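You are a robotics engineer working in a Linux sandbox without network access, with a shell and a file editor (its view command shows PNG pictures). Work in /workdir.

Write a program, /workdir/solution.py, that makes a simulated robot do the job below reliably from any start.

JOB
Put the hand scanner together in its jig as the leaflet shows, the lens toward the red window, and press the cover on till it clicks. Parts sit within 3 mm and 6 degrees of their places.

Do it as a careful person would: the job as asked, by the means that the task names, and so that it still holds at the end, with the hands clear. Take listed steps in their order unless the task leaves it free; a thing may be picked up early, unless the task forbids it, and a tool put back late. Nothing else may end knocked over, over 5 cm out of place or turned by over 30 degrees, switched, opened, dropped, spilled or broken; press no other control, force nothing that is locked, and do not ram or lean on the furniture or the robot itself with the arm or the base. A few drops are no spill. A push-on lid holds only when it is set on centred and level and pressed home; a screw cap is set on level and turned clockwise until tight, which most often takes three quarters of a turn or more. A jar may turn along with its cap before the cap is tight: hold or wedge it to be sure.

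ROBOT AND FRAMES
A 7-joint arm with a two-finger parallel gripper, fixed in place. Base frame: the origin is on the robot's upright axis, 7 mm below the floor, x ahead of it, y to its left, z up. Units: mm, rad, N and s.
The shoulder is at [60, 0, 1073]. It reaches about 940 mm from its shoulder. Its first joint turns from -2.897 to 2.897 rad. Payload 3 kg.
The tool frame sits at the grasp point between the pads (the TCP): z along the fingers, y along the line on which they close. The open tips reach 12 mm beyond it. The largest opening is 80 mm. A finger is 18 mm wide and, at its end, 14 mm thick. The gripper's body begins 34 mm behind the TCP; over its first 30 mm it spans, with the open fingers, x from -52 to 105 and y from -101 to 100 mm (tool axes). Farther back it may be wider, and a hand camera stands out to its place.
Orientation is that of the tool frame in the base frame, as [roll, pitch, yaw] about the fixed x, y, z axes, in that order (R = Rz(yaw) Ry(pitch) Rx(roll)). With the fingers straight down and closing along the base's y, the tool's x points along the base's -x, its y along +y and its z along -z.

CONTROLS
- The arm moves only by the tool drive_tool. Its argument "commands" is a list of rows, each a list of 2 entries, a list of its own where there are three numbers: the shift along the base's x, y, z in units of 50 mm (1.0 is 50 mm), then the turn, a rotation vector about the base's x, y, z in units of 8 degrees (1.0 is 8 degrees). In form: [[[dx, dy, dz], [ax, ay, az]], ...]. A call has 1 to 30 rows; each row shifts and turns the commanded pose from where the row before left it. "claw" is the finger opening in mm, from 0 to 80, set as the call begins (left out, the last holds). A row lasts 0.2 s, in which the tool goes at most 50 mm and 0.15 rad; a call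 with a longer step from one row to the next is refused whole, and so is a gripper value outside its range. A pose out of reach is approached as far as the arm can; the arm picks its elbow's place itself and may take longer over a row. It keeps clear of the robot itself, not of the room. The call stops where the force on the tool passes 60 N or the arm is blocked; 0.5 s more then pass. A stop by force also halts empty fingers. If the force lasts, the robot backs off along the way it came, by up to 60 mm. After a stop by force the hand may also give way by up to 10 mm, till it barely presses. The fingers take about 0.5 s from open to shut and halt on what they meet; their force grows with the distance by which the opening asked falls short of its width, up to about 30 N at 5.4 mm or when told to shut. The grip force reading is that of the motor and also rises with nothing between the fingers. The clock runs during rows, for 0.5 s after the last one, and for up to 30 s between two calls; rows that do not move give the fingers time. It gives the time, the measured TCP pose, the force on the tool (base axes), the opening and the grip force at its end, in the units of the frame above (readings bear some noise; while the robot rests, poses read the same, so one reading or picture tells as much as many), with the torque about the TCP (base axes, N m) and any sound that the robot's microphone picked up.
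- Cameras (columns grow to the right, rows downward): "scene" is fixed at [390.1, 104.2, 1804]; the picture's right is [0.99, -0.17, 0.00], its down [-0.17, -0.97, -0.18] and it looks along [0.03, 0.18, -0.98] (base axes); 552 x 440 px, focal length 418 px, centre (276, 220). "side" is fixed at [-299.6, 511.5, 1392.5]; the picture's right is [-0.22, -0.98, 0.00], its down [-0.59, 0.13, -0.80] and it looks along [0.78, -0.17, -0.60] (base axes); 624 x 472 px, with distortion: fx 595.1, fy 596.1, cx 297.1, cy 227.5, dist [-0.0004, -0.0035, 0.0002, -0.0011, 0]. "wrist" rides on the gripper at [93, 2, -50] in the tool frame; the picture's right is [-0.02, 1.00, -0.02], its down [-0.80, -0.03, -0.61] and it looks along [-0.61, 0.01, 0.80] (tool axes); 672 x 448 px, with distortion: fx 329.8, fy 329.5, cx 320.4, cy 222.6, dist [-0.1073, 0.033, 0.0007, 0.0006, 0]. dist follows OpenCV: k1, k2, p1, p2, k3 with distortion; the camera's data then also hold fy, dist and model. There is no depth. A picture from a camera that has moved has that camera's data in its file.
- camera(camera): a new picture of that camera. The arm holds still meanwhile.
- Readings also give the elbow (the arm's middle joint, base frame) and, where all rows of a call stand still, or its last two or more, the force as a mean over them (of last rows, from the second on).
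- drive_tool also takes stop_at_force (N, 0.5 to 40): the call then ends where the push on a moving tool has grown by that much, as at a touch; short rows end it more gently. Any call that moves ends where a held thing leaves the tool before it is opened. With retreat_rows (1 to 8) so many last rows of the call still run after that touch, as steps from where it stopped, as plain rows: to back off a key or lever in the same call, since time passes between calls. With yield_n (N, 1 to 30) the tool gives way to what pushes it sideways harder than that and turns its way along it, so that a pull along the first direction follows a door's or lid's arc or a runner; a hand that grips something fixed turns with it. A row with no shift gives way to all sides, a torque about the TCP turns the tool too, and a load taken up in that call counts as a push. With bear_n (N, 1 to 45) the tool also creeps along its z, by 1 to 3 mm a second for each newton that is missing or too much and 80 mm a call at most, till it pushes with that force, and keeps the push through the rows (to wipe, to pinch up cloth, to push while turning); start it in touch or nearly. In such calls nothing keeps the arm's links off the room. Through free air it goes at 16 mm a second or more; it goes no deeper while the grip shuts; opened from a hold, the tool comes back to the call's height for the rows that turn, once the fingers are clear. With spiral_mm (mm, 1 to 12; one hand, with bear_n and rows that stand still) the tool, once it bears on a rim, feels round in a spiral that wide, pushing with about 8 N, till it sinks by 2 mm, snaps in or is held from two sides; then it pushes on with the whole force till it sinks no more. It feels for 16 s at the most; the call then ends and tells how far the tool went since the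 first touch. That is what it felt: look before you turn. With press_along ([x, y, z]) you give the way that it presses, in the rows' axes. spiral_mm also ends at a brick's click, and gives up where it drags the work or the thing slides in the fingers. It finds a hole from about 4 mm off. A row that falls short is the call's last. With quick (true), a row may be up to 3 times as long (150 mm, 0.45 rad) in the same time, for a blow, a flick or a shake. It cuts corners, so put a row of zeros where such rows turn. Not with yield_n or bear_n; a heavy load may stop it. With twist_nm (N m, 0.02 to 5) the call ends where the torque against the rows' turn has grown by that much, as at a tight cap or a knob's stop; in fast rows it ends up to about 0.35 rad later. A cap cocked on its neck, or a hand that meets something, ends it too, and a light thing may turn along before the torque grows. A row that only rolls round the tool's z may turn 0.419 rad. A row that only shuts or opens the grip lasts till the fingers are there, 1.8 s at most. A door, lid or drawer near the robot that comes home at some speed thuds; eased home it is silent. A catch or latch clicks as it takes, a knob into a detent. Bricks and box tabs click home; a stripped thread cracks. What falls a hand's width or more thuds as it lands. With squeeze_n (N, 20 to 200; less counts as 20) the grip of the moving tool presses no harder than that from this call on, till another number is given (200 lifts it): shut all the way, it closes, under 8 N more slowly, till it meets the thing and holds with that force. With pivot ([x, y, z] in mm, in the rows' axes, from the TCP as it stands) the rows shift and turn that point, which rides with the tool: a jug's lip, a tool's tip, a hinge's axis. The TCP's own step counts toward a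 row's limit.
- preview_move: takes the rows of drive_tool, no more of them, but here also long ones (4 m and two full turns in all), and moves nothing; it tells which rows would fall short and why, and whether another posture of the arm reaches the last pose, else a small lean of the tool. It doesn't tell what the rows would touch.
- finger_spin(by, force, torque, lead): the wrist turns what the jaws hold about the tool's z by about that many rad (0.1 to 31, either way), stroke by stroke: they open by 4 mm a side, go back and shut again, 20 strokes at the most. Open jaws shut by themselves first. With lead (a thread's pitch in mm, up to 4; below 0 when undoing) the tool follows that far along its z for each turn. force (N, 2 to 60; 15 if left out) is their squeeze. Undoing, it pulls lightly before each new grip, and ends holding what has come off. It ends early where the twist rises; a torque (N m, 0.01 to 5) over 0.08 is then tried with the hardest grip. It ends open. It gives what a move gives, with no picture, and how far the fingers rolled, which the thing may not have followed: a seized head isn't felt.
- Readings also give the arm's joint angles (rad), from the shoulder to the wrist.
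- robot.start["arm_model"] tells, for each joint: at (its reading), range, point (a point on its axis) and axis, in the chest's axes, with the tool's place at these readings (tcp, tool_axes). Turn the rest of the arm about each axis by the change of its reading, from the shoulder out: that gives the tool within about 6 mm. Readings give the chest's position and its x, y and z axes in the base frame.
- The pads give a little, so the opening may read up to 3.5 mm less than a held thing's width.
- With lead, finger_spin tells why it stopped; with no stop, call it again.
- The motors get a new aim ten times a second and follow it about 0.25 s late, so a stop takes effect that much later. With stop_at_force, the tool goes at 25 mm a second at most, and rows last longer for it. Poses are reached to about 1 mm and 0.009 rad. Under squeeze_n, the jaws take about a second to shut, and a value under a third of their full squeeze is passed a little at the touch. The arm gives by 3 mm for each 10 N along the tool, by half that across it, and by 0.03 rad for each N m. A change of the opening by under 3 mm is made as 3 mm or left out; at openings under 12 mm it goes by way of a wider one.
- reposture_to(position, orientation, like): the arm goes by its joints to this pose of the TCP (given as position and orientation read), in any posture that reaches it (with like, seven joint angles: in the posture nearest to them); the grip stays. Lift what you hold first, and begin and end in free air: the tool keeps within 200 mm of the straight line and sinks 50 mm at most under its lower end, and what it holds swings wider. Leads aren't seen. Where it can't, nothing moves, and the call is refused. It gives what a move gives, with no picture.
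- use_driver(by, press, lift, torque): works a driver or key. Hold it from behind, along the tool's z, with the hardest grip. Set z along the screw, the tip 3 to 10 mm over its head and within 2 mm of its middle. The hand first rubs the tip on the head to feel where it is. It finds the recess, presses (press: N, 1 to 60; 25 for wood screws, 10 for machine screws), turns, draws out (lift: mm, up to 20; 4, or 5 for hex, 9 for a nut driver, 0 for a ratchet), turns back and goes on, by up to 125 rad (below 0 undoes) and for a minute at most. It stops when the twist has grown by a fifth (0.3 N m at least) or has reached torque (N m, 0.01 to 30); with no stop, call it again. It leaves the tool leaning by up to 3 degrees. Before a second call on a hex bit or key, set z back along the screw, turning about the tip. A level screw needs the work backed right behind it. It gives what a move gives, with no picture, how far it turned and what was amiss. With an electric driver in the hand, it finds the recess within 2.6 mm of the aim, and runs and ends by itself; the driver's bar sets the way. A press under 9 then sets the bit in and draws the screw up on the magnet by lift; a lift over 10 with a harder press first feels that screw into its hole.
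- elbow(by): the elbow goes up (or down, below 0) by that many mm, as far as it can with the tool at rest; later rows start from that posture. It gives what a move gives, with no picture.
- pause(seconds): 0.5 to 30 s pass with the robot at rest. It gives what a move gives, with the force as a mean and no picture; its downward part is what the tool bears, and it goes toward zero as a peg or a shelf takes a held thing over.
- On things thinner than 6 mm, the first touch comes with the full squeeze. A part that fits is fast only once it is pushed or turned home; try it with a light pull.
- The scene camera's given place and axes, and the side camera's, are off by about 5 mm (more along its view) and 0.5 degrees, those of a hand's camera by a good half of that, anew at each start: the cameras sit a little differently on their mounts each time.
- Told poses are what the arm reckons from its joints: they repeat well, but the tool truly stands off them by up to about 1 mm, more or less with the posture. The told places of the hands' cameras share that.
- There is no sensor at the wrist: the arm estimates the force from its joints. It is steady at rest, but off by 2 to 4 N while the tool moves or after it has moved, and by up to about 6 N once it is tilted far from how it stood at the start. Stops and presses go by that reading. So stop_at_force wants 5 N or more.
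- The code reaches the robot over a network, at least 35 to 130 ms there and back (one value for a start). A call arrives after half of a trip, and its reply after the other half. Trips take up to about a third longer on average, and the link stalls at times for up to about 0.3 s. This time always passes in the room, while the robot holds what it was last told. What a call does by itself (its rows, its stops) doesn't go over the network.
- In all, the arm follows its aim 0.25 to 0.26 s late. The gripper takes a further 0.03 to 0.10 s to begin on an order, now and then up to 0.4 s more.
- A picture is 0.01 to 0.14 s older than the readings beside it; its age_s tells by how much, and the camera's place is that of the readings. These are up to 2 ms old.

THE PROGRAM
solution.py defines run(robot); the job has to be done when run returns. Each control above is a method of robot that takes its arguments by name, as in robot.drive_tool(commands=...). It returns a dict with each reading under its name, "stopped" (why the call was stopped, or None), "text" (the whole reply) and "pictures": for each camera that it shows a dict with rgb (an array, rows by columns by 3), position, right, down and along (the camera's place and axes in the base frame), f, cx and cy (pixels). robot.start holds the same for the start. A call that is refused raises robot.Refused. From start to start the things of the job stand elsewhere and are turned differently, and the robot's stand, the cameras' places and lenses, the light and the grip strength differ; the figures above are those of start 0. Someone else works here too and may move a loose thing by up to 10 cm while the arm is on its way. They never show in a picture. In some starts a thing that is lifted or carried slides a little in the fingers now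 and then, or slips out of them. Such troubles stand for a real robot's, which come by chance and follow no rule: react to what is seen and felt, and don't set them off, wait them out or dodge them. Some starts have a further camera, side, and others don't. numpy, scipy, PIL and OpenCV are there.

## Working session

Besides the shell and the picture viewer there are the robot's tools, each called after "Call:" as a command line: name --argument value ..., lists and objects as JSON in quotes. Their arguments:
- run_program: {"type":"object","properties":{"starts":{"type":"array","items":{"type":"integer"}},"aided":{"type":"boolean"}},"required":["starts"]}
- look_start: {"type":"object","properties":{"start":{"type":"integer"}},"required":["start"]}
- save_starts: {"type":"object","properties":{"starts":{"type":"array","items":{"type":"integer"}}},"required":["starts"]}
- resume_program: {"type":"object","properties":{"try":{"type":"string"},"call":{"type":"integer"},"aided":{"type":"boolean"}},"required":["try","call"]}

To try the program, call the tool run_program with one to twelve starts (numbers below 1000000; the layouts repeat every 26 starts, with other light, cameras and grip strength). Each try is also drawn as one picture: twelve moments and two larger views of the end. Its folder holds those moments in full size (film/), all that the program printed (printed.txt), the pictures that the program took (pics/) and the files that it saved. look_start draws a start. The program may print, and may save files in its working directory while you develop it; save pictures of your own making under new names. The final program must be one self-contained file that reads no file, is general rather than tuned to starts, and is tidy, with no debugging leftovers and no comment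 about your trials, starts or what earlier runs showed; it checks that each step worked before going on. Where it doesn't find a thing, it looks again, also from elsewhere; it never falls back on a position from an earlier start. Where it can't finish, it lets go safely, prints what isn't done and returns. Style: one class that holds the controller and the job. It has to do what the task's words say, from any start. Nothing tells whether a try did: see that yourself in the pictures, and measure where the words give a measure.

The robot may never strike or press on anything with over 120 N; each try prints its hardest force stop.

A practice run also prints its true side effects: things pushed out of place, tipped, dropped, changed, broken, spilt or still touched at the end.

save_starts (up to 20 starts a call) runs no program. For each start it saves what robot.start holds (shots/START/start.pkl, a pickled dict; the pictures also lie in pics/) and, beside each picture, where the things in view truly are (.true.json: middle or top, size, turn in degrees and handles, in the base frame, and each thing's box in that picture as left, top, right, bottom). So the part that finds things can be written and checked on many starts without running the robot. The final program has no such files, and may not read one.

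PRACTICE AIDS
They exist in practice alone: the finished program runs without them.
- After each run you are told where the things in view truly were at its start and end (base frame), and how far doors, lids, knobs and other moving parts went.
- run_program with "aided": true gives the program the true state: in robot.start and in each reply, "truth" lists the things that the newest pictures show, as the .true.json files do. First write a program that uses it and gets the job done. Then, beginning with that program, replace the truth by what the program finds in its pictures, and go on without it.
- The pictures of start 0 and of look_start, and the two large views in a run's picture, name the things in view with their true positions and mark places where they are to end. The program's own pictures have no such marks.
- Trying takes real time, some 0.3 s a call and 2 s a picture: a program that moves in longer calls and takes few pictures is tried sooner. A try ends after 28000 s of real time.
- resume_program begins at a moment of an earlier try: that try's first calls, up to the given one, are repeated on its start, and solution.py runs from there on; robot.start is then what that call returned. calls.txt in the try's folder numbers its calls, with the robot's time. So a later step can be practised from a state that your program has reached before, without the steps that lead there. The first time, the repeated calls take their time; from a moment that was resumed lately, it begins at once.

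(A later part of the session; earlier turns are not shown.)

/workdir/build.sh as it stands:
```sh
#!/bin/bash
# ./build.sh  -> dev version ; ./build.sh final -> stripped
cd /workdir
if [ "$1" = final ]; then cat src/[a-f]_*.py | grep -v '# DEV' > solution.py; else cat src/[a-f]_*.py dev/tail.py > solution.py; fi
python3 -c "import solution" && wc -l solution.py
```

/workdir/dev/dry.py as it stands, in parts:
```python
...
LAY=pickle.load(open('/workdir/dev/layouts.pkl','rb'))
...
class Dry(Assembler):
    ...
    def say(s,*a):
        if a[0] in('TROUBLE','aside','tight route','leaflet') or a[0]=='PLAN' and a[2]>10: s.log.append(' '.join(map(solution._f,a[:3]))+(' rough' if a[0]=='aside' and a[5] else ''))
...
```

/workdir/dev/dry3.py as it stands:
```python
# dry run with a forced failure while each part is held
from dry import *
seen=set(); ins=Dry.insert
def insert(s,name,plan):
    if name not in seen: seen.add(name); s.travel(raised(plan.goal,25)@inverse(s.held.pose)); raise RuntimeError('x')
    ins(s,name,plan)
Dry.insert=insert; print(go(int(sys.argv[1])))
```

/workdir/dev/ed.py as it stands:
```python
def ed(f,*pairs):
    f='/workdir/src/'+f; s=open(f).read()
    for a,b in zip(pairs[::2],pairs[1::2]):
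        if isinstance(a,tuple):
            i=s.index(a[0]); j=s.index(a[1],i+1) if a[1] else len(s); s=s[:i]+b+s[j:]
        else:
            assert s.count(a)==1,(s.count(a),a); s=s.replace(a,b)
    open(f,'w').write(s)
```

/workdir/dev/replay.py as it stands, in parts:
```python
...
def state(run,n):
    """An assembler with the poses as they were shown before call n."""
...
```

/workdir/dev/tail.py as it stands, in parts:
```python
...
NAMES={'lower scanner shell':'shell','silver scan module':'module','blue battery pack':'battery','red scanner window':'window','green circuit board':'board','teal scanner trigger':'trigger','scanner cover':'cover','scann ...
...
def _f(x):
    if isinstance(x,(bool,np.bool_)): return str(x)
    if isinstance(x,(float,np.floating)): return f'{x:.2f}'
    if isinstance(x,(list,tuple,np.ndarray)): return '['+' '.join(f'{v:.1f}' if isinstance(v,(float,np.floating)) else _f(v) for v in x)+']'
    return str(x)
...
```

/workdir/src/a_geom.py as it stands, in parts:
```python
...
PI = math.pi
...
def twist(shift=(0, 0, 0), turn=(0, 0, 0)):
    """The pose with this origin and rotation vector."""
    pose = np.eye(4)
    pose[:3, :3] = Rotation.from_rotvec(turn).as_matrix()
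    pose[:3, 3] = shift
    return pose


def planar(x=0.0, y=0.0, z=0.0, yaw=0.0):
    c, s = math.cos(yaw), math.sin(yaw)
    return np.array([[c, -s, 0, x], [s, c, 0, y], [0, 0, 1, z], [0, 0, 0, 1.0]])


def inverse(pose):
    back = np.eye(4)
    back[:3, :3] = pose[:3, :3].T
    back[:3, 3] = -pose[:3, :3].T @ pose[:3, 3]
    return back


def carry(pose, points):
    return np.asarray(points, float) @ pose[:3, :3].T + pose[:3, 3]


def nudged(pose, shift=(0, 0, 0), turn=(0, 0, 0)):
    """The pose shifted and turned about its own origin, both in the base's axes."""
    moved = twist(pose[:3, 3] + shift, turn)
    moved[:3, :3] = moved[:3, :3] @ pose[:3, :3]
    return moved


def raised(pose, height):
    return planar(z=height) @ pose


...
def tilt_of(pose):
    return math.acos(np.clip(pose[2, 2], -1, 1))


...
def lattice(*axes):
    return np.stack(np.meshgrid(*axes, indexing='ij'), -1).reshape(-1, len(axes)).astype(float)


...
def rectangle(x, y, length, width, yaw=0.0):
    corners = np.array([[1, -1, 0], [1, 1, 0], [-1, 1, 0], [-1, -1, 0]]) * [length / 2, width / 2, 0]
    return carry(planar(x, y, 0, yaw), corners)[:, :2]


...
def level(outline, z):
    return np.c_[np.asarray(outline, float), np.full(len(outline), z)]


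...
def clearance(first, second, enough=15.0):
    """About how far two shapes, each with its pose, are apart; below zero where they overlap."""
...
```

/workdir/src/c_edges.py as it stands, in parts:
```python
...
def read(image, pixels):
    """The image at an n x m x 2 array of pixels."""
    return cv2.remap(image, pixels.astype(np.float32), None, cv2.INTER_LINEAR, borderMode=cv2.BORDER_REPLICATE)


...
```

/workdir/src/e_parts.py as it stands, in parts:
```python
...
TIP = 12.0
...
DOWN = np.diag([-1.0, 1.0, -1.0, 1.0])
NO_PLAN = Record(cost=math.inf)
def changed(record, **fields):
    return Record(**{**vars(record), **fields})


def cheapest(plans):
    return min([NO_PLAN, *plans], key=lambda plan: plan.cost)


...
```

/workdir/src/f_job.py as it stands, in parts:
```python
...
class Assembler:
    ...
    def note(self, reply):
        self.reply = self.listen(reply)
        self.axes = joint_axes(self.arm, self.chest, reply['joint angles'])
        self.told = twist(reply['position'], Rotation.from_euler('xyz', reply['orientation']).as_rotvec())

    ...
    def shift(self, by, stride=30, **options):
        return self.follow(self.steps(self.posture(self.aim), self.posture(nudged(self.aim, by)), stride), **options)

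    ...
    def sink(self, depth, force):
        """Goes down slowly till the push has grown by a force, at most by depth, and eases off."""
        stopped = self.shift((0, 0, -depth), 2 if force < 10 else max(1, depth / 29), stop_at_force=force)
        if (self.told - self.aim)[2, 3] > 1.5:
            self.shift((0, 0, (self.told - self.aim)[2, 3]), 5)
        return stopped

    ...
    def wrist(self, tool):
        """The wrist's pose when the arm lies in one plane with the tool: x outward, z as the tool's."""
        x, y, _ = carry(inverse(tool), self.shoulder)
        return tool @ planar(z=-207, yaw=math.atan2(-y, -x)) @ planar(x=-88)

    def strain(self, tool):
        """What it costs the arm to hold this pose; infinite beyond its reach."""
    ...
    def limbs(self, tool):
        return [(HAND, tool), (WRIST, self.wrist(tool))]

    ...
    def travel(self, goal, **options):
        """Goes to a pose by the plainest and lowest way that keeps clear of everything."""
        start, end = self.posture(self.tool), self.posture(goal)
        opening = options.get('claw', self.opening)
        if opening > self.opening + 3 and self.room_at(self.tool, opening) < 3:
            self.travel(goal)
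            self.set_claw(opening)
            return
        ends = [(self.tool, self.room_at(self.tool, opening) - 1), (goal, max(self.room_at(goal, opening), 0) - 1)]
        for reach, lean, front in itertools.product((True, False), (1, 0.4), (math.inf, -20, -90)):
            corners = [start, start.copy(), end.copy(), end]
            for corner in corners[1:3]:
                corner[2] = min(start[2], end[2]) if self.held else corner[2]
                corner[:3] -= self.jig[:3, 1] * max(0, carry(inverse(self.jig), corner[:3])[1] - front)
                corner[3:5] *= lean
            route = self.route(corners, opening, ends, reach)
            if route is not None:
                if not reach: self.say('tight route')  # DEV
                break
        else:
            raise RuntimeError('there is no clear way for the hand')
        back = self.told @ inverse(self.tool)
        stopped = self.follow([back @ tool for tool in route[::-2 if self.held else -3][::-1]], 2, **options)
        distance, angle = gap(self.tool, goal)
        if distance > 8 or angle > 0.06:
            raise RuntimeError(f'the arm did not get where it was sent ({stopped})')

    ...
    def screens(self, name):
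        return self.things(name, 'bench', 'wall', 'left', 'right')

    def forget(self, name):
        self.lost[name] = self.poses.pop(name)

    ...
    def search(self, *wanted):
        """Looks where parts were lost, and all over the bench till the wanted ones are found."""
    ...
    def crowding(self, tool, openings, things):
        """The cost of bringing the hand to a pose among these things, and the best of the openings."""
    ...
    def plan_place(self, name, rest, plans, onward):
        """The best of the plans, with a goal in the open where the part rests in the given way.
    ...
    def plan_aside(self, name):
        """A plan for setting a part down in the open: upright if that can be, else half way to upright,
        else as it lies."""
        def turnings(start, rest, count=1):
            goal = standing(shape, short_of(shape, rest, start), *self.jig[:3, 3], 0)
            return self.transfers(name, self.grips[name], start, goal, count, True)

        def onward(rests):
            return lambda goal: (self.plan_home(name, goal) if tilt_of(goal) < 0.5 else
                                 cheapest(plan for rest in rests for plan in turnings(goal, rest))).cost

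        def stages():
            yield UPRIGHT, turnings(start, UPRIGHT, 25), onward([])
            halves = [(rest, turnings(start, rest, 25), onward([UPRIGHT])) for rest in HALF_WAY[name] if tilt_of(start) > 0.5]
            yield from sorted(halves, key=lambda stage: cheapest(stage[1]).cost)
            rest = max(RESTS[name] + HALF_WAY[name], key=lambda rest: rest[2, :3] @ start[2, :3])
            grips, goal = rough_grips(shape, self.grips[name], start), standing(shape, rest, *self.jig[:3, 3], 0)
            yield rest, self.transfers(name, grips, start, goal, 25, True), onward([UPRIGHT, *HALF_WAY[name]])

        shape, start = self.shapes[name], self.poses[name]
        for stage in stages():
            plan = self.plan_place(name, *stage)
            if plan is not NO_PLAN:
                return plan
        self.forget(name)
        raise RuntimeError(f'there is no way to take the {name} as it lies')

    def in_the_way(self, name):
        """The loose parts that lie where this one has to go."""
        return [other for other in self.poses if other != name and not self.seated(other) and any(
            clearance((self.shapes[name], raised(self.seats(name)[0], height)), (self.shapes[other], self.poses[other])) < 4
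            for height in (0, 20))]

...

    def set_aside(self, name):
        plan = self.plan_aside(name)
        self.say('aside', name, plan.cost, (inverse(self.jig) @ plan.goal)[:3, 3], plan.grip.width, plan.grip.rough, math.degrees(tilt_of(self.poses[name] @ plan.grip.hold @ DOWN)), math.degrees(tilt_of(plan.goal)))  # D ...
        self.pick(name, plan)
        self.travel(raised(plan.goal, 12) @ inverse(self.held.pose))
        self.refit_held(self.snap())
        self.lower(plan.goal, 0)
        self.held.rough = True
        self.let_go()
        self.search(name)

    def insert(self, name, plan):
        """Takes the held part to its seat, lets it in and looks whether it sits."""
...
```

```bash
cd /workdir; export OMP_NUM_THREADS=1 OPENBLAS_NUM_THREADS=1; cat > /tmp/e.py <<'E'
import sys; sys.path.insert(0,'dev')
from ed import ed
ed('f_job.py',"""        back = self.told @ inverse(self.tool)
        stopped""","""        back = self.told @ inverse(self.tool)
        if self.held:
            options['stop_at_force'] = 15
        stopped""")
E
python3 /tmp/e.py; ./build.sh; sed -n 96,116p src/b_draw.py; grep -n "def find_leaflet" -A22 src/e_parts.py; grep "at \|bench\|leaflet" runs/023_start32/say.txt | head -10
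```

```text
1929 solution.py
    return make_shape([[lattice(*zip(low, high))]], spacing=spacing)


def leaflet_shape(width):
    section = width * np.array([(0, 0), (0.32, 0), (0.7 * math.tan(LEAFLET_LEAN), 0.7)])
    return make_shape([[prism(section, -width / 2, width / 2)[:, [2, 0, 1]]]], spacing=6)


# The robot's hand in the tool's axes; a finger has its pad at y = 0.
FINGER_VEIL = make_shape([[prism(rectangle(0, 7, 23, 19), -11, 14),
                           np.vstack([level(rectangle(0, 9, 24, 18), -10), level(rectangle(0, 17, 30, 30), -45)])]])
FINGER = make_shape([[prism(rectangle(0, 7, 18, 14), -8, 12.5)],
                     [np.vstack([level(rectangle(0, 9, 20, 15), -8), level(rectangle(0, 15, 22, 27), -36)])]], spacing=2.5)
HAND = make_shape([[np.vstack([level(rectangle(0, 0, 40, 202), -34), prism(rectangle(0, 2, 64, 205), -100, -75)])],
                   [prism([(28, -86), (92, -82), (108, -56), (86, -40), (28, -68)], -13, 17)[:, [0, 2, 1]]],
                   [prism(rectangle(-40, 0, 24, 52), -100, -45)],
                   [prism(rectangle(0, -45, 62, 92), -145, -100)], [prism(rectangle(0, 52, 30, 104), -127, -100)],
                   [prism(circle(0, 0, 47, 12), -155, -100)], [prism(circle(0, 0, 56, 12), -295, -155)]], spacing=10)
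WRIST = make_shape([[np.vstack([prism(circle(0, 0, 56, 12), -100, 50), level(circle(0, 0, 36, 12), -130)])[:, [0, 2, 1]]]], spacing=15)
UPPER_ARM, FOREARM, FOREARM_KINK = 326.6, 392.8, 0.21
33:def find_leaflet(views, jig, size, bench, white):
34-    """The leaflet's shape and pose. Its foot is where the bench behind the jig turns less warm in
35-    the last view; its sides are the longest edges in its plane."""
36-    view = views[-1]
37-    logs = np.log((view.image + 3) / white)
38-    wood = np.log(median_colour(view, carry(jig, level(lattice(range(-200, 200, 5), [bench[0, 1] + 8]), 0))) / white)
39-    warmth = (logs[..., 0] - logs[..., 2]) / max(wood[0] - wood[2], 0.1)
40-    paper = np.float32((warmth > -0.25) & (warmth < 0.7) & (logs[..., 2] > wood[2] - 0.2))
41-    foot, slant = find_line(view, paper, jig, (-200, 0, 0), (200, 0, 0), 1, np.arange(108 * size, 200), True)
42-    frame = jig @ planar(y=foot - 5, yaw=slant)
43-    xs = np.arange(0.85 * bench[0, 0], 0.85 * bench[1, 0])
44-    face = carry(frame @ twist(turn=(-LEAFLET_LEAN, 0, 0)), lattice(xs, [0], range(4, 200, 2))).reshape(len(xs), -1, 3)
45-    score = np.zeros(len(xs))
46-    for view in views:
47-        pixels = project(view, face)
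48-        colours = ndimage.median_filter(read(np.log(view.image + 15), pixels), (11, 1, 1))
49-        change = np.abs(ndimage.correlate1d(colours, [-1, 0, 0, 0, 0, 0, 1], 0)).max(2)
50-        score += (in_picture(view, pixels) * (np.minimum(change / 0.1, 1) - 0.7)).sum(1)
51-    low, high = (xs[side][score[side].argmax()] for side in (xs < -100, xs > 100))
52-    shape = leaflet_shape(high - low + 4)
53-    return shape, fit_pose(views, shape, frame @ planar(x=(low + high) / 2), [2, 2, 0.1, 1e-4, 1e-4, 0.01])[0]
54-
55-
27 leaflet err [-2.1 3.7 -0.3] 6.00 -0.48
27 bench [-419.0 -141.0 419.0 242.0] leaflet [56.6 117.2] 405.00 tray [324.1 -50.7]
27 at shell [true [-0.2 -0.1 -0.1] -0.1 0]
27 at cover [true [-0.2 0.4 -0.9] -0.1 0]
27 at module [true [-0.8 -0.1 -0.8] -0.4 0]
27 at window [true [0.7 0.1 -1.3] -179.8 0]
27 at board [true [0.8 -0.4 -0.9] 0.0 0]
27 at battery [true [-0.5 -0.3 -0.3] 179.9 0]
27 at trigger [true [1.0 0.2 -1.5] 0.2 0]
```

View /workdir/runs/023_start32/film.png

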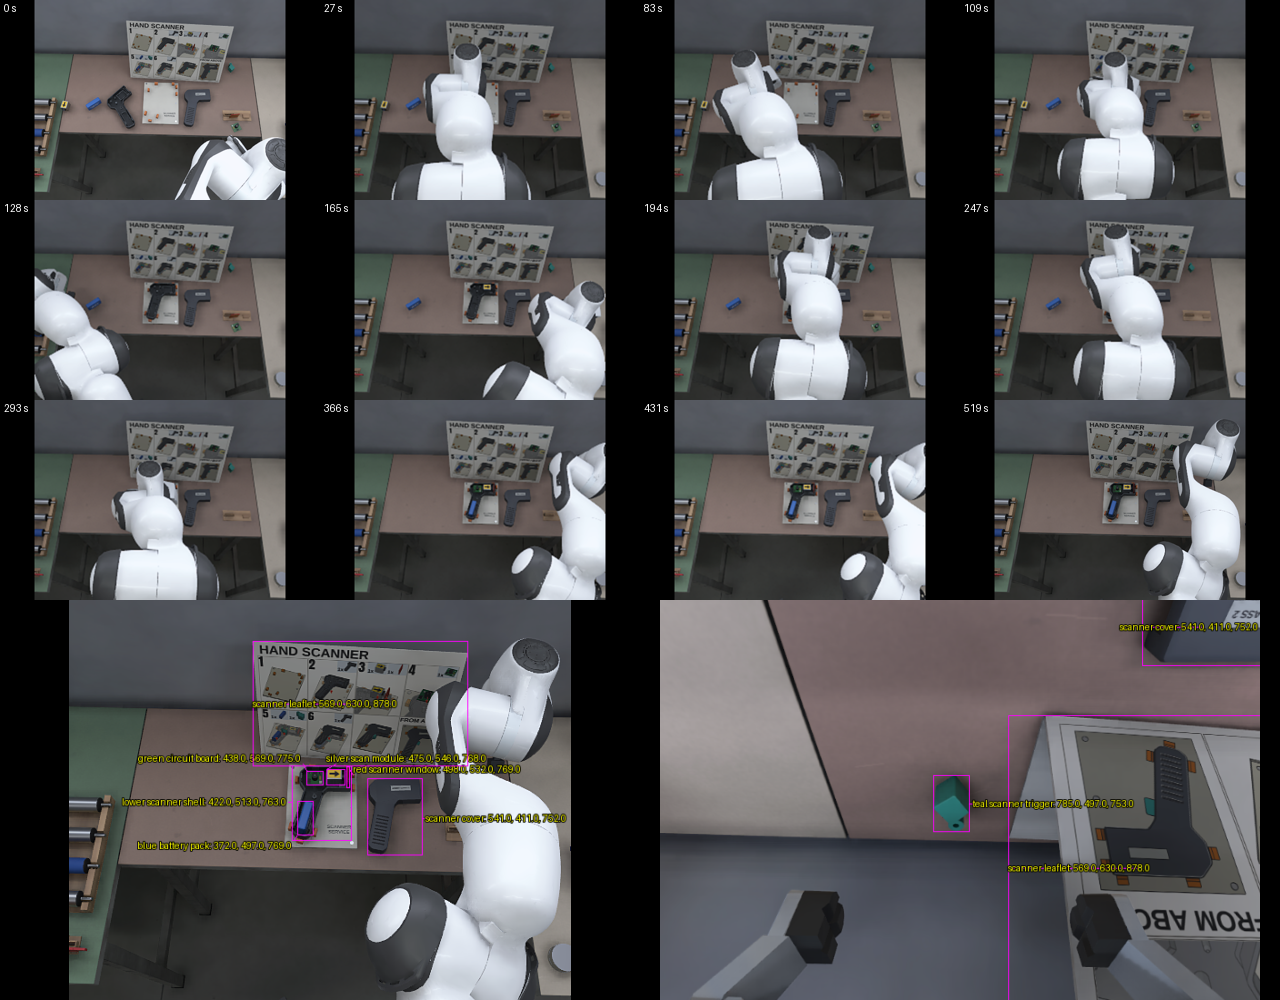

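```bash
cd /workdir; export OMP_NUM_THREADS=1 OPENBLAS_NUM_THREADS=1; cat > /tmp/e.py <<'E'
import sys; sys.path.insert(0,'dev')
from ed import ed
ed('f_job.py',
"""        for stage in stages():
            plan = self.plan_place(name, *stage)
            if plan is not NO_PLAN:
                return plan
        self.forget(name)
        raise RuntimeError(f'there is no way to take the {name} as it lies')
""",
'''        plans = (self.plan_place(name, *stage) for stage in stages())
        return next((plan for plan in plans if plan is not NO_PLAN), NO_PLAN)

    def plan_drag(self, name):
        """The easiest pose with the shut fingertips on a part's top."""
        corners, things, plans = carry(self.poses[name], self.shapes[name].corners), self.things(name), []
        top = corners[corners[:, 2] > corners[:, 2].max() - 1].mean(0)
        for x, y, yaw in lattice(np.linspace(-0.8, 0.8, 17), np.linspace(-0.8, 0.8, 17), np.arange(24) * PI / 12):
            tool = twist(turn=(x, y, 0)) @ planar(yaw=yaw) @ DOWN
            tips = carry(tool, level(rectangle(0, 0, 16, 24), TIP))
            tool = nudged(tool, top - tips[tips[:, 2] < tips[:, 2].min() + 0.5].mean(0))
            plans.append(Record(cost=self.strain(tool) + math.hypot(x, y), tool=tool))
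        best = NO_PLAN
        for plan in sorted(plans, key=lambda plan: plan.cost):
            if plan.cost < best.cost:
                best = cheapest([best, changed(plan, cost=plan.cost + self.crowding(plan.tool, [0], things)[0])])
        return best
''',
"""        plan = self.plan_aside(name)
        self.say('aside'""","""        plan = self.plan_aside(name)
        if plan is NO_PLAN:
            self.drag(name)
            return
        self.say('aside'""",
"    def set_aside(self, name):\n",
'''    def drag(self, name):
        """Draws a part that can't be gripped toward the bench's front, with the fingertips on its top."""
        def blocked(distance):
            pose = nudged(self.poses[name], distance * way + (0, 0, 3))
            return (distance > 120 or carry(inverse(self.jig) @ pose, shape.middle)[1] < self.bench[0, 1] + 60
                    or any(clearance((shape, pose), thing) < 2 for thing in self.screens(name))
                    or self.crowding(nudged(plan.tool, distance * way), [0], self.things(name))[0] == math.inf)

        shape, plan, way = self.shapes[name], self.plan_drag(name), -self.jig[:3, 1]
        distance = plan is not NO_PLAN and next(filter(blocked, itertools.count(5, 5))) - 5
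        if distance < 20:
            self.forget(name)
            raise RuntimeError(f'there is no way to take the {name} as it lies')
        self.say('drag', name, plan.cost, distance, math.degrees(tilt_of(plan.tool @ DOWN)), self.strain(plan.tool))  # DEV
        self.travel(raised(plan.tool, 20), claw=0)
        self.sink(32, 6)
        self.say('touch', self.tool[2, 3] - plan.tool[2, 3], self.reply['contact_force'])  # DEV
        self.forget(name)
        if abs(self.tool[2, 3] - plan.tool[2, 3]) > 8:
            raise RuntimeError(f'the fingertips did not come down on the {name}')
        self.shift(distance * way, 5, bear_n=6, press_along=[0, 0, -1])
        self.say('dragged', self.tool[2, 3] - plan.tool[2, 3], self.reply['contact_force'])  # DEV
        self.lost[name] = nudged(self.lost[name], distance * way / 2)
        self.shift((0, 0, 50), 10)
        self.search(name)

    def set_aside(self, name):
        """Moves a part into the open, where it is easier to take."""
''')
E
python3 /tmp/e.py; ./build.sh; cat dev/dry.py; grep -n "def trigger_drawing" -A12 src/b_draw.py
```

```text
1970 solution.py
# dry.py [layouts] : the planner alone, with a perfect arm and perfect sight
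from replay import *
import time,io,contextlib
LAY=pickle.load(open('/workdir/dev/layouts.pkl','rb'))
for _L in LAY.values(): patch(_L['fixtures'])
class Fake:
    Refused=type('Refused',(Exception,),{})
    def __init__(s,S): s.start=S; s.T=twist(S['position'],Rotation.from_euler('xyz',S['orientation']).as_rotvec()); s.w=80; s.part=0
    def drive_tool(s,commands,claw=None,**k):
        assert 1<=len(commands)<=30
        for d,r in commands:
            assert np.linalg.norm(d)<=1 and np.linalg.norm(r)*math.radians(8)<=.15,(d,r)
            s.T=nudged(s.T,np.array(d)*50,np.array(r)*math.radians(8))
        if claw is not None: assert 0<=claw<=80; s.w=claw or s.part
        return {**s.start,'position':s.T[:3,3].copy(),'orientation':Rotation.from_matrix(s.T[:3,:3]).as_euler('xyz'),'grip_width':s.w,'text':'','stopped':None}
class Dry(Assembler):
    def __init__(s,L,poses=None):
        super().__init__(Fake(L['start'])); s.jig,s.size,s.bench,s.fixtures=L['jig'],L['size'],L['bench'],dict(L['fixtures'])
        s.shapes=make_shapes(s.size); s.grips={n:make_grips(n,s.size) for n in ORDER}; s.true={**L['first'],**(poses or {})}; s.poses=dict(s.true); s.log=[]
        s.move(s.jig@planar(0,-150,330,PI/2)@DOWN)
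    def say(s,*a):
        if a[0] in('TROUBLE','aside','tight route','leaflet') or a[0]=='PLAN' and a[2]>10: s.log.append(' '.join(map(solution._f,a[:3]))+(' rough' if a[0]=='aside' and a[5] else ''))
    def survey(s): pass
    def off(s,*a): pass
    def snap(s): return Record(screens=[])
    def refit(s,*a,**k): pass
    def refit_leaflet(s,*a,**k): pass
    def refit_held(s,*a): pass
    def take_stock(s,views,*a): s.poses={**s.true,**s.poses}; s.lost.clear()
    def forget(s,name): s.true[name]=s.poses[name]; super().forget(name)
    def pick(s,name,plan): s.robot.part=min(plan.grip.width,70); super().pick(name,plan); s.robot.part=3
    def lower(s,goal,depth,beyond=6): s.centre(goal,s.held.pose); return 0
    def sink(s,depth,force): s.shift((0,0,-min(depth,15))); return 'touch'
    def press(s,name): s.clicked=name=='cover'; super().press(name)
def go(k,poses=None,only=None):
    t=time.process_time(); a=Dry(LAY[k],poses); o=io.StringIO()
    if only:
        for n in ORDER[:ORDER.index(only)]: a.poses[n]=a.true[n]=a.seats(n)[0]; a.pressed.add(n)
        done=a.done; a.done=lambda n:n!=only or done(n)
    with contextlib.redirect_stdout(o): a.work()
    return f"{k} {o.getvalue().splitlines()[-1][:20]} {time.process_time()-t:.0f}s | "+'; '.join(list(dict.fromkeys(a.log))[:5])
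if __name__=='__main__':
    from multiprocessing import Pool
    for l in Pool(2).imap(go,list(map(int,sys.argv[1:])) or sorted(LAY)): print(l,flush=True)
69:def trigger_drawing():
70-    blade = [(0.9, 4.4), (28.6, 4.4), (31.4, -18.2), (8.5, -18.2)]
71-    return [[prism(circle(0, 0, 7.0), 0.6, 26.8), prism(blade, 0.6, 26.8)]], [level(circle(0, 0, 2.5, 10), 26.8)]
72-
73-
74-def tray_drawing():
75-    return [[prism(rectangle(0, 0, 132, 51), 0.5, 4.2)], walls(rectangle(-38.5, 0, 50, 11.5), 2.2, 4.2, 14.5),
76-            [prism(rectangle(40, -4.5, 29, 19), 4.2, 13)]], []
77-
78-
79-def make_shapes(size):
80-    drawings = {'jig': jig_drawing(), 'tray': tray_drawing(), 'shell': shell_drawing(), 'cover': cover_drawing(),
81-                'module': module_drawing(), 'board': board_drawing(), 'trigger': trigger_drawing(),
```

```bash
cd /workdir/dev; export OMP_NUM_THREADS=1 OPENBLAS_NUM_THREADS=1; python3 - <<'E'
s=open('dry.py').read()
s=s.replace("        if a[0] in('TROUBLE'","        if a[0]=='drag': s.log.append(' '.join(map(solution._f,a))); s.dragby=a[3]\n        if a[0]=='dragged': n=list(s.lost)[0]; s.true[n]=nudged(s.true[n],-s.dragby*s.jig[:3,1])\n        if a[0] in('TROUBLE'")
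open('dry.py','w').write(s)
E
python3 dry.py 6 7
```

```text
6 Not done: trigger, c 45s | TROUBLE there is no way to take the trigger as it lies
7 Done: the scanner is 11s | aside board 24.22
```

```bash
cd /workdir/dev; export OMP_NUM_THREADS=1 OPENBLAS_NUM_THREADS=1; cat > t3.py <<'E'
from dry import *
a=Dry(LAY[6]); name='trigger'; J=inverse(a.jig)
print((J@a.poses[name])[:3,3],carry(J,a.shoulder),(J@a.fixtures['leaflet'][1])[:3,3],a.fixtures['leaflet'][0].half)
p=a.plan_drag(name); print(vars(p))
corners=carry(a.poses[name],a.shapes[name].corners); top=corners[corners[:,2]>corners[:,2].max()-1].mean(0); print(carry(J,top),carry(J,corners).min(0),carry(J,corners).max(0))
R=[]
for x,y,yaw in lattice(np.linspace(-0.9,0.9,19),np.linspace(-0.9,0.9,19),np.arange(24)*PI/12):
    tool=twist(turn=(x,y,0))@planar(yaw=yaw)@DOWN
    tips=carry(tool,level(rectangle(0,0,16,24),TIP)); tool=nudged(tool,top-tips[tips[:,2]<tips[:,2].min()+.5].mean(0))
    st=np.linalg.norm(a.wrist(tool)[:3,3]-a.shoulder)
    if st<722:
        c={n:min(clearance(l,t,10) for l in a.limbs(tool)) for n,t in a.fixtures.items()}; n=min(c,key=c.get)
        R.append((c[n],n,st,a.strain(tool),J[:3,:3]@tool[:3,2]*10,J[:3,:3]@tool[:3,0]*10))
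for lim in (710,716,722):
    print(lim)
    for r in sorted([r for r in R if r[2]<lim],key=lambda r:-r[0])[:5]: print(solution._f(r))
E
python3 t3.py
```

```text
[314.3 193.   -0.7] [ -33.  -626.6  333.2] [ 58.7 118.    0. ] [201.5  64.5 141. ]
{'cost': inf}
[314.2 190.5  23.3] [304.5 160.3  -0.3] [331.2 199.2  23.4]
710
[-11.8 bench 710.0 2.3 [0.4 7.6 -6.5] [8.9 -3.2 -3.1]]
[-13.0 bench 709.0 2.0 [1.7 7.3 -6.6] [9.8 -2.2 -0.0]]
[-14.7 bench 709.3 1.9 [2.9 7.0 -6.5] [9.5 -2.8 1.2]]
[-14.7 bench 708.4 2.1 [0.4 7.6 -6.5] [9.8 -1.7 -1.2]]
[-16.5 leaflet 709.0 2.8 [-0.5 8.6 -5.2] [7.1 -3.3 -6.2]]
716
[-6.0 leaflet 714.9 inf [-0.3 7.2 -6.9] [8.8 -3.1 -3.6]]
[-7.2 bench 714.2 inf [0.9 7.0 -7.1] [9.9 -0.1 1.2]]
[-9.1 bench 713.0 inf [-0.3 7.2 -6.9] [9.7 -1.4 -1.9]]
[-9.1 bench 714.4 inf [-0.3 7.2 -6.9] [10.0 0.4 -0.0]]
[-10.5 leaflet 711.7 inf [2.2 6.7 -7.1] [9.7 -2.5 0.6]]
722
[-2.6 wall 720.3 inf [0.2 6.6 -7.5] [10.0 0.2 0.4]]
[-3.5 bench 720.1 inf [-1.1 6.8 -7.2] [9.6 -1.2 -2.6]]
[-4.0 bench 719.7 inf [-1.5 7.4 -6.6] [8.4 -2.5 -4.8]]
[-5.3 bench 717.6 inf [-1.1 6.8 -7.2] [9.9 0.7 -0.8]]
[-6.0 leaflet 714.9 inf [-0.3 7.2 -6.9] [8.8 -3.1 -3.6]]
```

```bash
cd /workdir/dev; export OMP_NUM_THREADS=1 OPENBLAS_NUM_THREADS=1; cat > t3.py <<'E'
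from dry import *
a=Dry(LAY[6]); name='trigger'; J=inverse(a.jig)
print(carry(J@a.poses[name],a.shapes[name].blocks[1])[:4,:2].ravel())
for tx,ty in ((318,180),(317,174),(315,169)):
  top=carry(a.jig,(tx,ty,23.3)); R=[]
  for x,y,yaw in lattice(np.linspace(-0.9,0.9,25),np.linspace(-0.9,0.9,25),np.arange(24)*PI/12):
    tool=twist(turn=(x,y,0))@planar(yaw=yaw)@DOWN
    if tool[:2,2]@a.jig[:2,1]<.2: continue
    tips=carry(tool,level(rectangle(0,0,16,24),TIP)); tool=nudged(tool,top-tips[tips[:,2]<tips[:,2].min()+.5].mean(0))
    st=np.linalg.norm(a.wrist(tool)[:3,3]-a.shoulder)
    if a.strain(tool)<99:
        c={n:min(clearance(l,t,10) for l in a.limbs(tool)) for n,t in a.fixtures.items()}; n=min(c,key=c.get)
        R.append((c[n],n,st,a.strain(tool),J[:3,:3]@tool[:3,2]*10,J[:3,:3]@tool[:3,0]*10))
  print(ty)
  for r in sorted(R,key=lambda r:-r[0])[:4]: print(solution._f(r))
E
python3 t3.py
```

```text
[318.1 194.4 331.2 173.3 315.4 160.4 304.5 177.9]
180
[-1.3 bench 709.6 2.3 [-0.4 7.0 -7.2] [8.8 -3.2 -3.6]]
[-2.9 leaflet 708.8 1.9 [1.9 6.1 -7.7] [9.7 -2.4 0.5]]
[-3.6 leaflet 708.3 2.5 [-1.1 7.8 -6.2] [6.9 -3.9 -6.1]]
[-4.1 leaflet 709.5 2.4 [-0.7 7.4 -6.7] [7.1 -4.3 -5.6]]
174
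[2.4 leaflet 709.7 2.4 [-1.3 7.1 -6.9] [6.9 -4.4 -5.8]]
[1.9 leaflet 709.9 2.3 [-1.0 6.7 -7.4] [8.6 -3.2 -4.0]]
[1.5 bench 708.3 2.5 [-1.6 7.5 -6.4] [6.7 -3.9 -6.3]]
[0.3 leaflet 705.8 1.7 [0.9 6.3 -7.7] [9.9 -0.0 1.2]]
169
[4.6 leaflet 709.6 3.8 [-3.6 7.0 -6.2] [-1.2 6.2 7.7]]
[4.4 bench 709.6 2.4 [-1.9 6.8 -7.1] [8.3 -2.7 -4.8]]
[4.0 leaflet 704.5 1.9 [-1.3 7.1 -6.9] [6.9 -4.4 -5.8]]
[3.9 leaflet 706.4 1.8 [0.4 6.0 -8.0] [10.0 0.2 0.6]]
```

```bash
cd /workdir; export OMP_NUM_THREADS=1 OPENBLAS_NUM_THREADS=1; cat > /tmp/e.py <<'E'
import sys; sys.path.insert(0,'dev')
from ed import ed
ed('f_job.py',("    def plan_drag(self","    def in_the_way("),
'''    def plan_drag(self, name):
        """The easiest pose with the shut fingertips on a part's top, between its middle and its near corner."""
        shape, pose, things, plans, best = self.shapes[name], self.poses[name], self.things(name), [], NO_PLAN
        corners = carry(pose, shape.corners)
        near = min(corners[corners[:, 2] > corners[:, 2].max() - 1], key=lambda corner: math.dist(corner, self.shoulder))
        middle = np.r_[carry(pose, shape.middle)[:2], near[2]]
        outward = planar(yaw=math.atan2(*(middle - self.shoulder)[1::-1]))
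        for aside, ahead, yaw in lattice(np.linspace(-0.6, 0.6, 19), np.linspace(0, 0.9, 19), np.arange(36) * PI / 18):
            tool = outward @ twist(turn=(aside, -ahead, 0)) @ planar(yaw=yaw) @ DOWN
            tips = carry(tool, level(rectangle(0, 0, 16, 24), TIP))
            lowest = tips[tips[:, 2] < tips[:, 2].min() + 0.5].mean(0)
            for share in (0, 0.3, 0.45, 0.6):
                placed = nudged(tool, middle + share * (near - middle) - lowest)
                plans.append(Record(cost=self.strain(placed) + math.hypot(aside, ahead) + 3 * share, tool=placed))
        for plan in sorted(plans, key=lambda plan: plan.cost):
            if plan.cost < best.cost:
                best = cheapest([best, changed(plan, cost=plan.cost + self.crowding(plan.tool, [0], things)[0])])
        return best

''')
E
python3 /tmp/e.py; ./build.sh; cd dev; python3 dry.py 6 7; grep -n "PLAN\|TROUBLE" ../runs/023_start32/say.txt | head -8; cat mkstate.py
```

```text
1974 solution.py
6 Done: the scanner is 15s | drag trigger 4.92 100 38.97 1.88
7 Done: the scanner is 11s | aside board 24.22
21:27 PLAN shell 0.56 41.24 59.24 0 [-22.8 5.6 16.7] 0.00 76.20
38:52 PLAN module 3.67 37.30 55.30 0 [2.5 -1.7 36.3] 20.00 -90.07
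54:77 PLAN window 5.88 2.69 20.69 8.81 [0.0 0.0 41.5] 0.00 89.93
72:102 PLAN board 6.89 13.09 31.09 0 [-0.0 -3.8 19.3] 10.00 -89.91
89:128 PLAN battery 1.74 18.20 36.20 0 [-0.0 -4.5 35.4] 0.00 76.52
109:171 TROUBLE there is no way to take the trigger as it lies
111:178 TROUBLE there is no way to take the trigger as it lies
113:185 TROUBLE there is no way to take the trigger as it lies
# mkstate.py RUN N [pressed...] -> dev/resume.pkl ; then: ./build.sh; echo RESUME=True >> solution.py; resume_program
from replay import *
run,n=sys.argv[1],int(sys.argv[2]); a,L=state(run,n+1)
if 'first' in L: first=L['first']
else:
    def only(b):
        def adv(name): raise End
        b.advance=adv
    b,_=replay(run,60,only=only); first=b.poses; a.fixtures,a.bench=b.fixtures,b.bench
pickle.dump(dict(start=L['start'],jig=a.jig,size=a.size,errors=a.errors,white=a.white,fixtures=a.fixtures,bench=a.bench,poses={**first,**a.poses},pressed=set(sys.argv[3:])),open('/workdir/dev/resume.pkl','wb'))
```

```bash
cd /workdir; export OMP_NUM_THREADS=1 OPENBLAS_NUM_THREADS=1; python3 dev/mkstate.py 023_start32 171 battery; ./build.sh; echo RESUME=True >> solution.py; sed -n 168,174p runs/023_start32/calls.txt | cut -c1-100
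```

```text
1974 solution.py
168 312.3 s drive_tool
169 312.4 s camera
170 316.6 s drive_tool
171 316.7 s camera
172 319.5 s drive_tool
173 323.5 s drive_tool
174 323.6 s camera
```

Call:
resume_program --try "023_start32" --call 171 --aided true

```text
start 32: the program ran to its end; ended at 581 s after 110 calls; force stops 0; side effects: none; picture: runs/024_start32/film.png
truly, at the start (base frame, mm): lower scanner shell middle [283.0, 566.0, 755.0], turned 15.0 degrees; silver scan module middle [62.0, 700.0, 758.0], turned -129.0 degrees; blue battery pack middle [170.0, 650.0, 758.0], turned 96.0 degrees; red scanner window middle [650.0, 298.0, 763.0], turned 66.0 degrees; green circuit board middle [635.0, 257.0, 748.0], turned 170.0 degrees; teal scanner trigger middle [785.0, 497.0, 753.0], turned -90.0 degrees; scanner cover middle [541.0, 411.0, 752.0], turned -29.0 degrees; button tin middle [653.0, 2.0, 750.0], turned 143.0 degrees; shoelace pack middle [803.0, 118.0, 762.0], turned 57.0 degrees
truly, at the end (base frame, mm): lower scanner shell middle [422.0, 513.0, 763.0], turned -32.0 degrees; silver scan module middle [475.0, 546.0, 768.0], turned -32.0 degrees; blue battery pack middle [372.0, 497.0, 769.0], turned -46.0 degrees; red scanner window middle [498.0, 532.0, 769.0], turned 147.0 degrees; green circuit board middle [438.0, 569.0, 775.0], turned -32.0 degrees; teal scanner trigger middle [764.0, 528.0, 753.0], turned -69.0 degrees; scanner cover middle [541.0, 411.0, 752.0], turned -29.0 degrees; scanner leaflet middle [569.0, 630.0, 878.0], turned -35.0 degrees; shoelace pack middle [803.0, 118.0, 762.0], turned 57.0 degrees; brown order box left front ear middle [966.0, 120.0, 742.0], turned to -0.0 degrees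 (shut 90.0, open 0.0); brown order box inner wall middle [850.0, 47.0, 742.0], turned to -0.0 degrees (shut 90.0, open 0.0)
truly, parts that move: brown order box inner wall turns from 90 (shut) to 0 (open) degrees: -0 at the start, -0 to -0 on the way, -0 at the end; brown order box wall top turns from 90 (shut) to 0 (open) degrees: -0 at the start, -0 to -0 on the way, -0 at the end; brown order box front wall turns from 90 (shut) to 0 (open) degrees: -0 at the start, -0 to -0 on the way, -0 at the end; brown order box left front ear turns from 90 (shut) to 0 (open) degrees: -0 at the start, -0 to -0 on the way, -0 at the end; brown order box right front ear turns from 90 (shut) to 0 (open) degrees: -0 at the start, -0 to -0 on the way, -0 at the end
Trouble: there is no way to take the trigger as it lies.
Trouble: there is no way to take the trigger as it lies.
Trouble: there is no way to take the trigger as it lies.
Trouble: there is no way to take the trigger as it lies.
Trouble: there is no way to take the trigger as it lies.
Trouble: there is no way to take the trigger as it lies.
Trouble: there is no way to take the trigger as it lies.
Trouble: there is no way to take the trigger as it lies.
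Trouble: there is no way to take the trigger as it lies.
Trouble: there is no way to take the trigger as it lies.
Trouble: there is no way to take the trigger as it lies.
Trouble: there is no way to take the trigger as it lies.
Trouble: there is no way to take the trigger as it lies.
Trouble: there is no way to take the trigger as it lies.
Trouble: there is no way to take the trigger as it lies.
Not done: trigger, cover not in place.
```

```bash
cd /workdir/dev; export OMP_NUM_THREADS=1 OPENBLAS_NUM_THREADS=1; head -12 ../runs/024_start32/say.txt | cut -c1-200; cat > t2.py <<'E'
from replay import *
a,L=state(sys.argv[1],1); J=inverse(a.jig); nm=sys.argv[2]
for n in range(int(sys.argv[3]),int(sys.argv[4])):
    c,k,o=L['calls'][n-1]
    t=[t for t in o.get('truth') or () if NAMES.get(t['name'])==nm]
    if c=='camera': continue
    a.note(o)
    print(n,len(k['commands']),o.get('time_s'),(J@a.tool)[:3,3],J[:3,:3]@a.tool[:3,2]*10,o.get('grip_width'),J[:3,:3]@o['contact_force'],o.get('heard'),[(carry(J,x['centre']),x['yaw'],x['tilt']) for x in t])
E
python3 t2.py 024_start32 trigger 1 12
```

```text
1 drag trigger 4.90 100 38.97 1.91
3 touch 0.80 [0.3 -0.5 0.7]
4 dragged -10.40 [2.0 5.5 6.5]
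11 found trigger 0.88 0 [true [0.4 0.6 -1.8] 0.5 0] 1.42
11 TROUBLE there is no way to take the trigger as it lies
18 found trigger 0.86 0 [true [0.4 0.2 -1.7] 0.2 0] 1.21
18 TROUBLE there is no way to take the trigger as it lies
25 found trigger 0.86 0 [true [0.1 -0.2 -1.5] -0.4 0] 0.96
25 TROUBLE there is no way to take the trigger as it lies
32 found trigger 0.86 0 [true [0.1 0.0 -1.6] -0.3 0] 1.12
32 TROUBLE there is no way to take the trigger as it lies
39 found trigger 0.87 0 [true [0.1 -0.3 -1.3] -0.4 0] 1.02
1 1 317.4 [-23.6 -52.  123.3] [  0.6  -0.4 -10. ] 79.7 [ 0.7  0.7 -0.3] None [(array([315.3, 180.3,  13.3]), -90.0, 0)]
2 20 329.2 [324.4 175.2  60.2] [ 0.7  6.2 -7.8] 0.0 [ 0.8 -0.4 -0.3] None [(array([315.3, 180.3,  13.3]), -90.0, 0)]
3 16 332.4 [324.3 176.1  41.4] [ 0.7  6.2 -7.8] 0.0 [ 0.5 -0.3  0.7] None [(array([316.2, 180.8,  12.3]), -90.0, 0)]
4 20 336.9 [323.2  78.5  30.2] [ 0.8  6.1 -7.8] 0.0 [-1.2  5.7  6.5] None [(array([281. , 195.3,  13.3]), -69.0, 0)]
5 5 338.5 [323.7  76.1  75.3] [ 0.7  6.2 -7.8] 0.0 [ 0.3 -0.4 -0.1] None [(array([281. , 195.3,  13.3]), -69.0, 0)]
6 28 344.7 [256.2  76.7 149.7] [ 0.9  0.8 -9.9] 79.4 [ 0.2 -1.3 -0.2] None [(array([281. , 195.3,  13.3]), -69.0, 0)]
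8 16 348.6 [346.5  55.9 150.1] [-0.5  1.2 -9.9] 79.4 [ 1.4  0.  -0.6] None [(array([281. , 195.3,  13.3]), -69.0, 0)]
10 7 350.6 [314.9  50.8 150.2] [ 0.   1.3 -9.9] 79.4 [ 1.8 -0.   0.3] None [(array([281. , 195.3,  13.3]), -69.0, 0)]
```

```bash
cd /workdir; export OMP_NUM_THREADS=1 OPENBLAS_NUM_THREADS=1; ./build.sh; cat >> solution.py <<'E'
RESUME=True
def PRE(a):
    def work():
        J=inverse(a.jig); plan=a.plan_drag('trigger'); way=-a.jig[:3,1]
        def tell(): t=a.robot.truth['trigger']; a.say((J@a.tool)[:3,3],J[:3,:3]@a.reply['contact_force'],carry(J,t['centre']),t['yaw'],t['tilt'])
        a.travel(raised(plan.tool,20),claw=0); tell()
        a.shift((0,0,-16),4,settle=2); tell()
        for _ in range(5): a.shift((0,0,-1),4,settle=2); tell()
        for _ in range(10): a.shift(2*way,4,settle=2); tell()
    a.work=work
E
```

```text
1974 solution.py
```

Call:
resume_program --try "023_start32" --call 171 --aided true

```text
start 32: the program ran to its end; ended at 346 s after 18 calls; force stops 0; side effects: scan trigger is still touched; picture: runs/025_start32/film.png
truly, at the start (base frame, mm): lower scanner shell middle [283.0, 566.0, 755.0], turned 15.0 degrees; silver scan module middle [62.0, 700.0, 758.0], turned -129.0 degrees; blue battery pack middle [170.0, 650.0, 758.0], turned 96.0 degrees; red scanner window middle [650.0, 298.0, 763.0], turned 66.0 degrees; green circuit board middle [635.0, 257.0, 748.0], turned 170.0 degrees; teal scanner trigger middle [785.0, 497.0, 753.0], turned -90.0 degrees; scanner cover middle [541.0, 411.0, 752.0], turned -29.0 degrees; button tin middle [653.0, 2.0, 750.0], turned 143.0 degrees; shoelace pack middle [803.0, 118.0, 762.0], turned 57.0 degrees
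truly, at the end (base frame, mm): lower scanner shell middle [422.0, 513.0, 763.0], turned -32.0 degrees; silver scan module middle [475.0, 546.0, 768.0], turned -32.0 degrees; blue battery pack middle [372.0, 497.0, 769.0], turned -46.0 degrees; red scanner window middle [498.0, 532.0, 769.0], turned 147.0 degrees; green circuit board middle [438.0, 569.0, 775.0], turned -32.0 degrees; teal scanner trigger middle [774.0, 481.0, 752.0], turned -90.0 degrees; scanner cover middle [541.0, 411.0, 752.0], turned -29.0 degrees; scanner leaflet middle [569.0, 630.0, 878.0], turned -35.0 degrees
```

```bash
cd /workdir; cat runs/025_start32/say.txt | cut -c1-150
```

```text
2 [324.5 176.0 59.5] [0.0 -0.9 0.4] [315.3 180.3 13.3] -90.00 0
3 [324.8 176.1 43.9] [0.7 0.1 0.9] [315.3 180.3 13.3] -90.00 0
4 [324.8 175.7 42.5] [0.6 0.5 0.8] [315.3 180.3 13.3] -90.00 0
5 [324.8 175.7 41.5] [0.7 0.6 0.7] [315.3 180.3 13.3] -90.00 0
6 [325.0 175.7 41.3] [1.2 1.0 2.5] [315.3 180.3 12.3] -90.00 0
7 [324.8 175.7 41.3] [1.9 0.7 4.4] [315.3 180.3 12.3] -90.00 0
8 [324.9 175.9 41.2] [0.1 -0.4 6.0] [315.3 180.3 12.3] -90.00 0
9 [324.8 174.4 41.0] [0.5 2.3 5.5] [315.9 179.4 12.3] -90.00 0
10 [324.9 172.2 41.2] [-0.3 1.7 4.6] [315.2 176.7 12.3] -90.00 0
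11 [325.1 170.2 41.3] [-0.2 1.8 5.5] [315.4 174.5 12.3] -90.00 0
12 [324.6 168.2 41.2] [-0.2 1.6 5.6] [315.1 173.1 12.3] -90.00 0
13 [324.8 166.1 41.3] [0.4 1.8 5.0] [315.4 170.9 12.3] -90.00 0
14 [324.2 164.3 41.4] [-0.1 1.6 5.2] [315.0 169.5 12.3] -90.00 0
15 [324.1 161.7 41.3] [-0.5 1.7 5.1] [314.4 166.7 12.3] -90.00 0
16 [324.6 160.3 41.2] [-0.9 1.4 4.4] [315.5 165.0 12.3] -90.00 0
17 [324.6 158.1 41.4] [-0.5 1.5 4.9] [315.7 162.8 12.3] -90.00 0
18 [324.5 156.1 41.1] [0.0 1.3 4.9] [314.5 160.9 12.3] -90.00 0
18 cpu 5.39
```

```bash
cd /workdir; export OMP_NUM_THREADS=1 OPENBLAS_NUM_THREADS=1; cat > /tmp/e.py <<'E'
import sys; sys.path.insert(0,'dev')
from ed import ed
ed('f_job.py',"        self.shift(distance * way, 5, bear_n=6, press_along=[0, 0, -1])\n",
"""        self.shift((0, 0, (self.told - self.aim)[2, 3] - 2.5), settle=2)
        self.shift(distance * way, 3)
""")
E
python3 /tmp/e.py; ./build.sh; echo RESUME=True >> solution.py
```

```text
1975 solution.py
```

Call:
resume_program --try "023_start32" --call 171 --aided true

```text
start 32: the program ran to its end; ended at 476 s after 78 calls; force stops 0; side effects: none; picture: runs/026_start32/film.png
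truly, at the start (base frame, mm): lower scanner shell middle [283.0, 566.0, 755.0], turned 15.0 degrees; silver scan module middle [62.0, 700.0, 758.0], turned -129.0 degrees; blue battery pack middle [170.0, 650.0, 758.0], turned 96.0 degrees; red scanner window middle [650.0, 298.0, 763.0], turned 66.0 degrees; green circuit board middle [635.0, 257.0, 748.0], turned 170.0 degrees; teal scanner trigger middle [785.0, 497.0, 753.0], turned -90.0 degrees; scanner cover middle [541.0, 411.0, 752.0], turned -29.0 degrees; button tin middle [653.0, 2.0, 750.0], turned 143.0 degrees; shoelace pack middle [803.0, 118.0, 762.0], turned 57.0 degrees
truly, at the end (base frame, mm): lower scanner shell middle [422.0, 513.0, 763.0], turned -32.0 degrees; blue battery pack middle [372.0, 497.0, 769.0], turned -46.0 degrees; green circuit board middle [438.0, 569.0, 775.0], turned -31.0 degrees; teal scanner trigger middle [421.0, 522.0, 770.0], turned -46.0 degrees; scanner cover middle [422.0, 513.0, 783.0], turned -32.0 degrees; scanner leaflet middle [569.0, 630.0, 878.0], turned -35.0 degrees
truly, parts that move: brown order box left front ear turns from 90 (shut) to 0 (open) degrees: -0 at the start, -0 to -0 on the way, -0 at the end
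Done: the scanner is together.
```

```bash
cd /workdir; head -12 runs/026_start32/say.txt | cut -c1-150; ./build.sh; cd dev; export OMP_NUM_THREADS=1 OPENBLAS_NUM_THREADS=1; python3 dry.py 5 7 12; python3 dry3.py 2
```

```text
1 drag trigger 4.90 100 38.97 1.91
3 touch 0.60 [0.7 -0.8 1.8]
6 dragged 0.91 [-1.1 1.0 4.7]
13 found trigger 0.91 0 [true [0.1 -0.2 -1.2] 0.5 0] 0.81
13 PLAN trigger 4.27 20.26 38.26 0 [17.9 -6.1 28.0] 0.00 166.09
15 refit trigger 0.84 0.93 [-0.0 -0.3 0.1] 0.81 spill 0.00
17 refit trigger 0.85 0.95 [-0.4 -0.2 0.6] 1.00 spill 0.00
17 still module [0.7] 0.78
17 still window [0.9] 0.82
17 still trigger [0.9 1.0] 0.87
20 refit trigger 0.79 0.96 [0.0 0.5 -0.6] 1.24 spill 0.00
21 grip 19.70 20.26 35.90 [1.4 -0.9 0.0]
1975 solution.py
5 Done: the scanner is 9s | 
7 Done: the scanner is 10s | aside board 24.22
12 Done: the scanner is 8s | 
2 Done: the scanner is 15s | TROUBLE x
```

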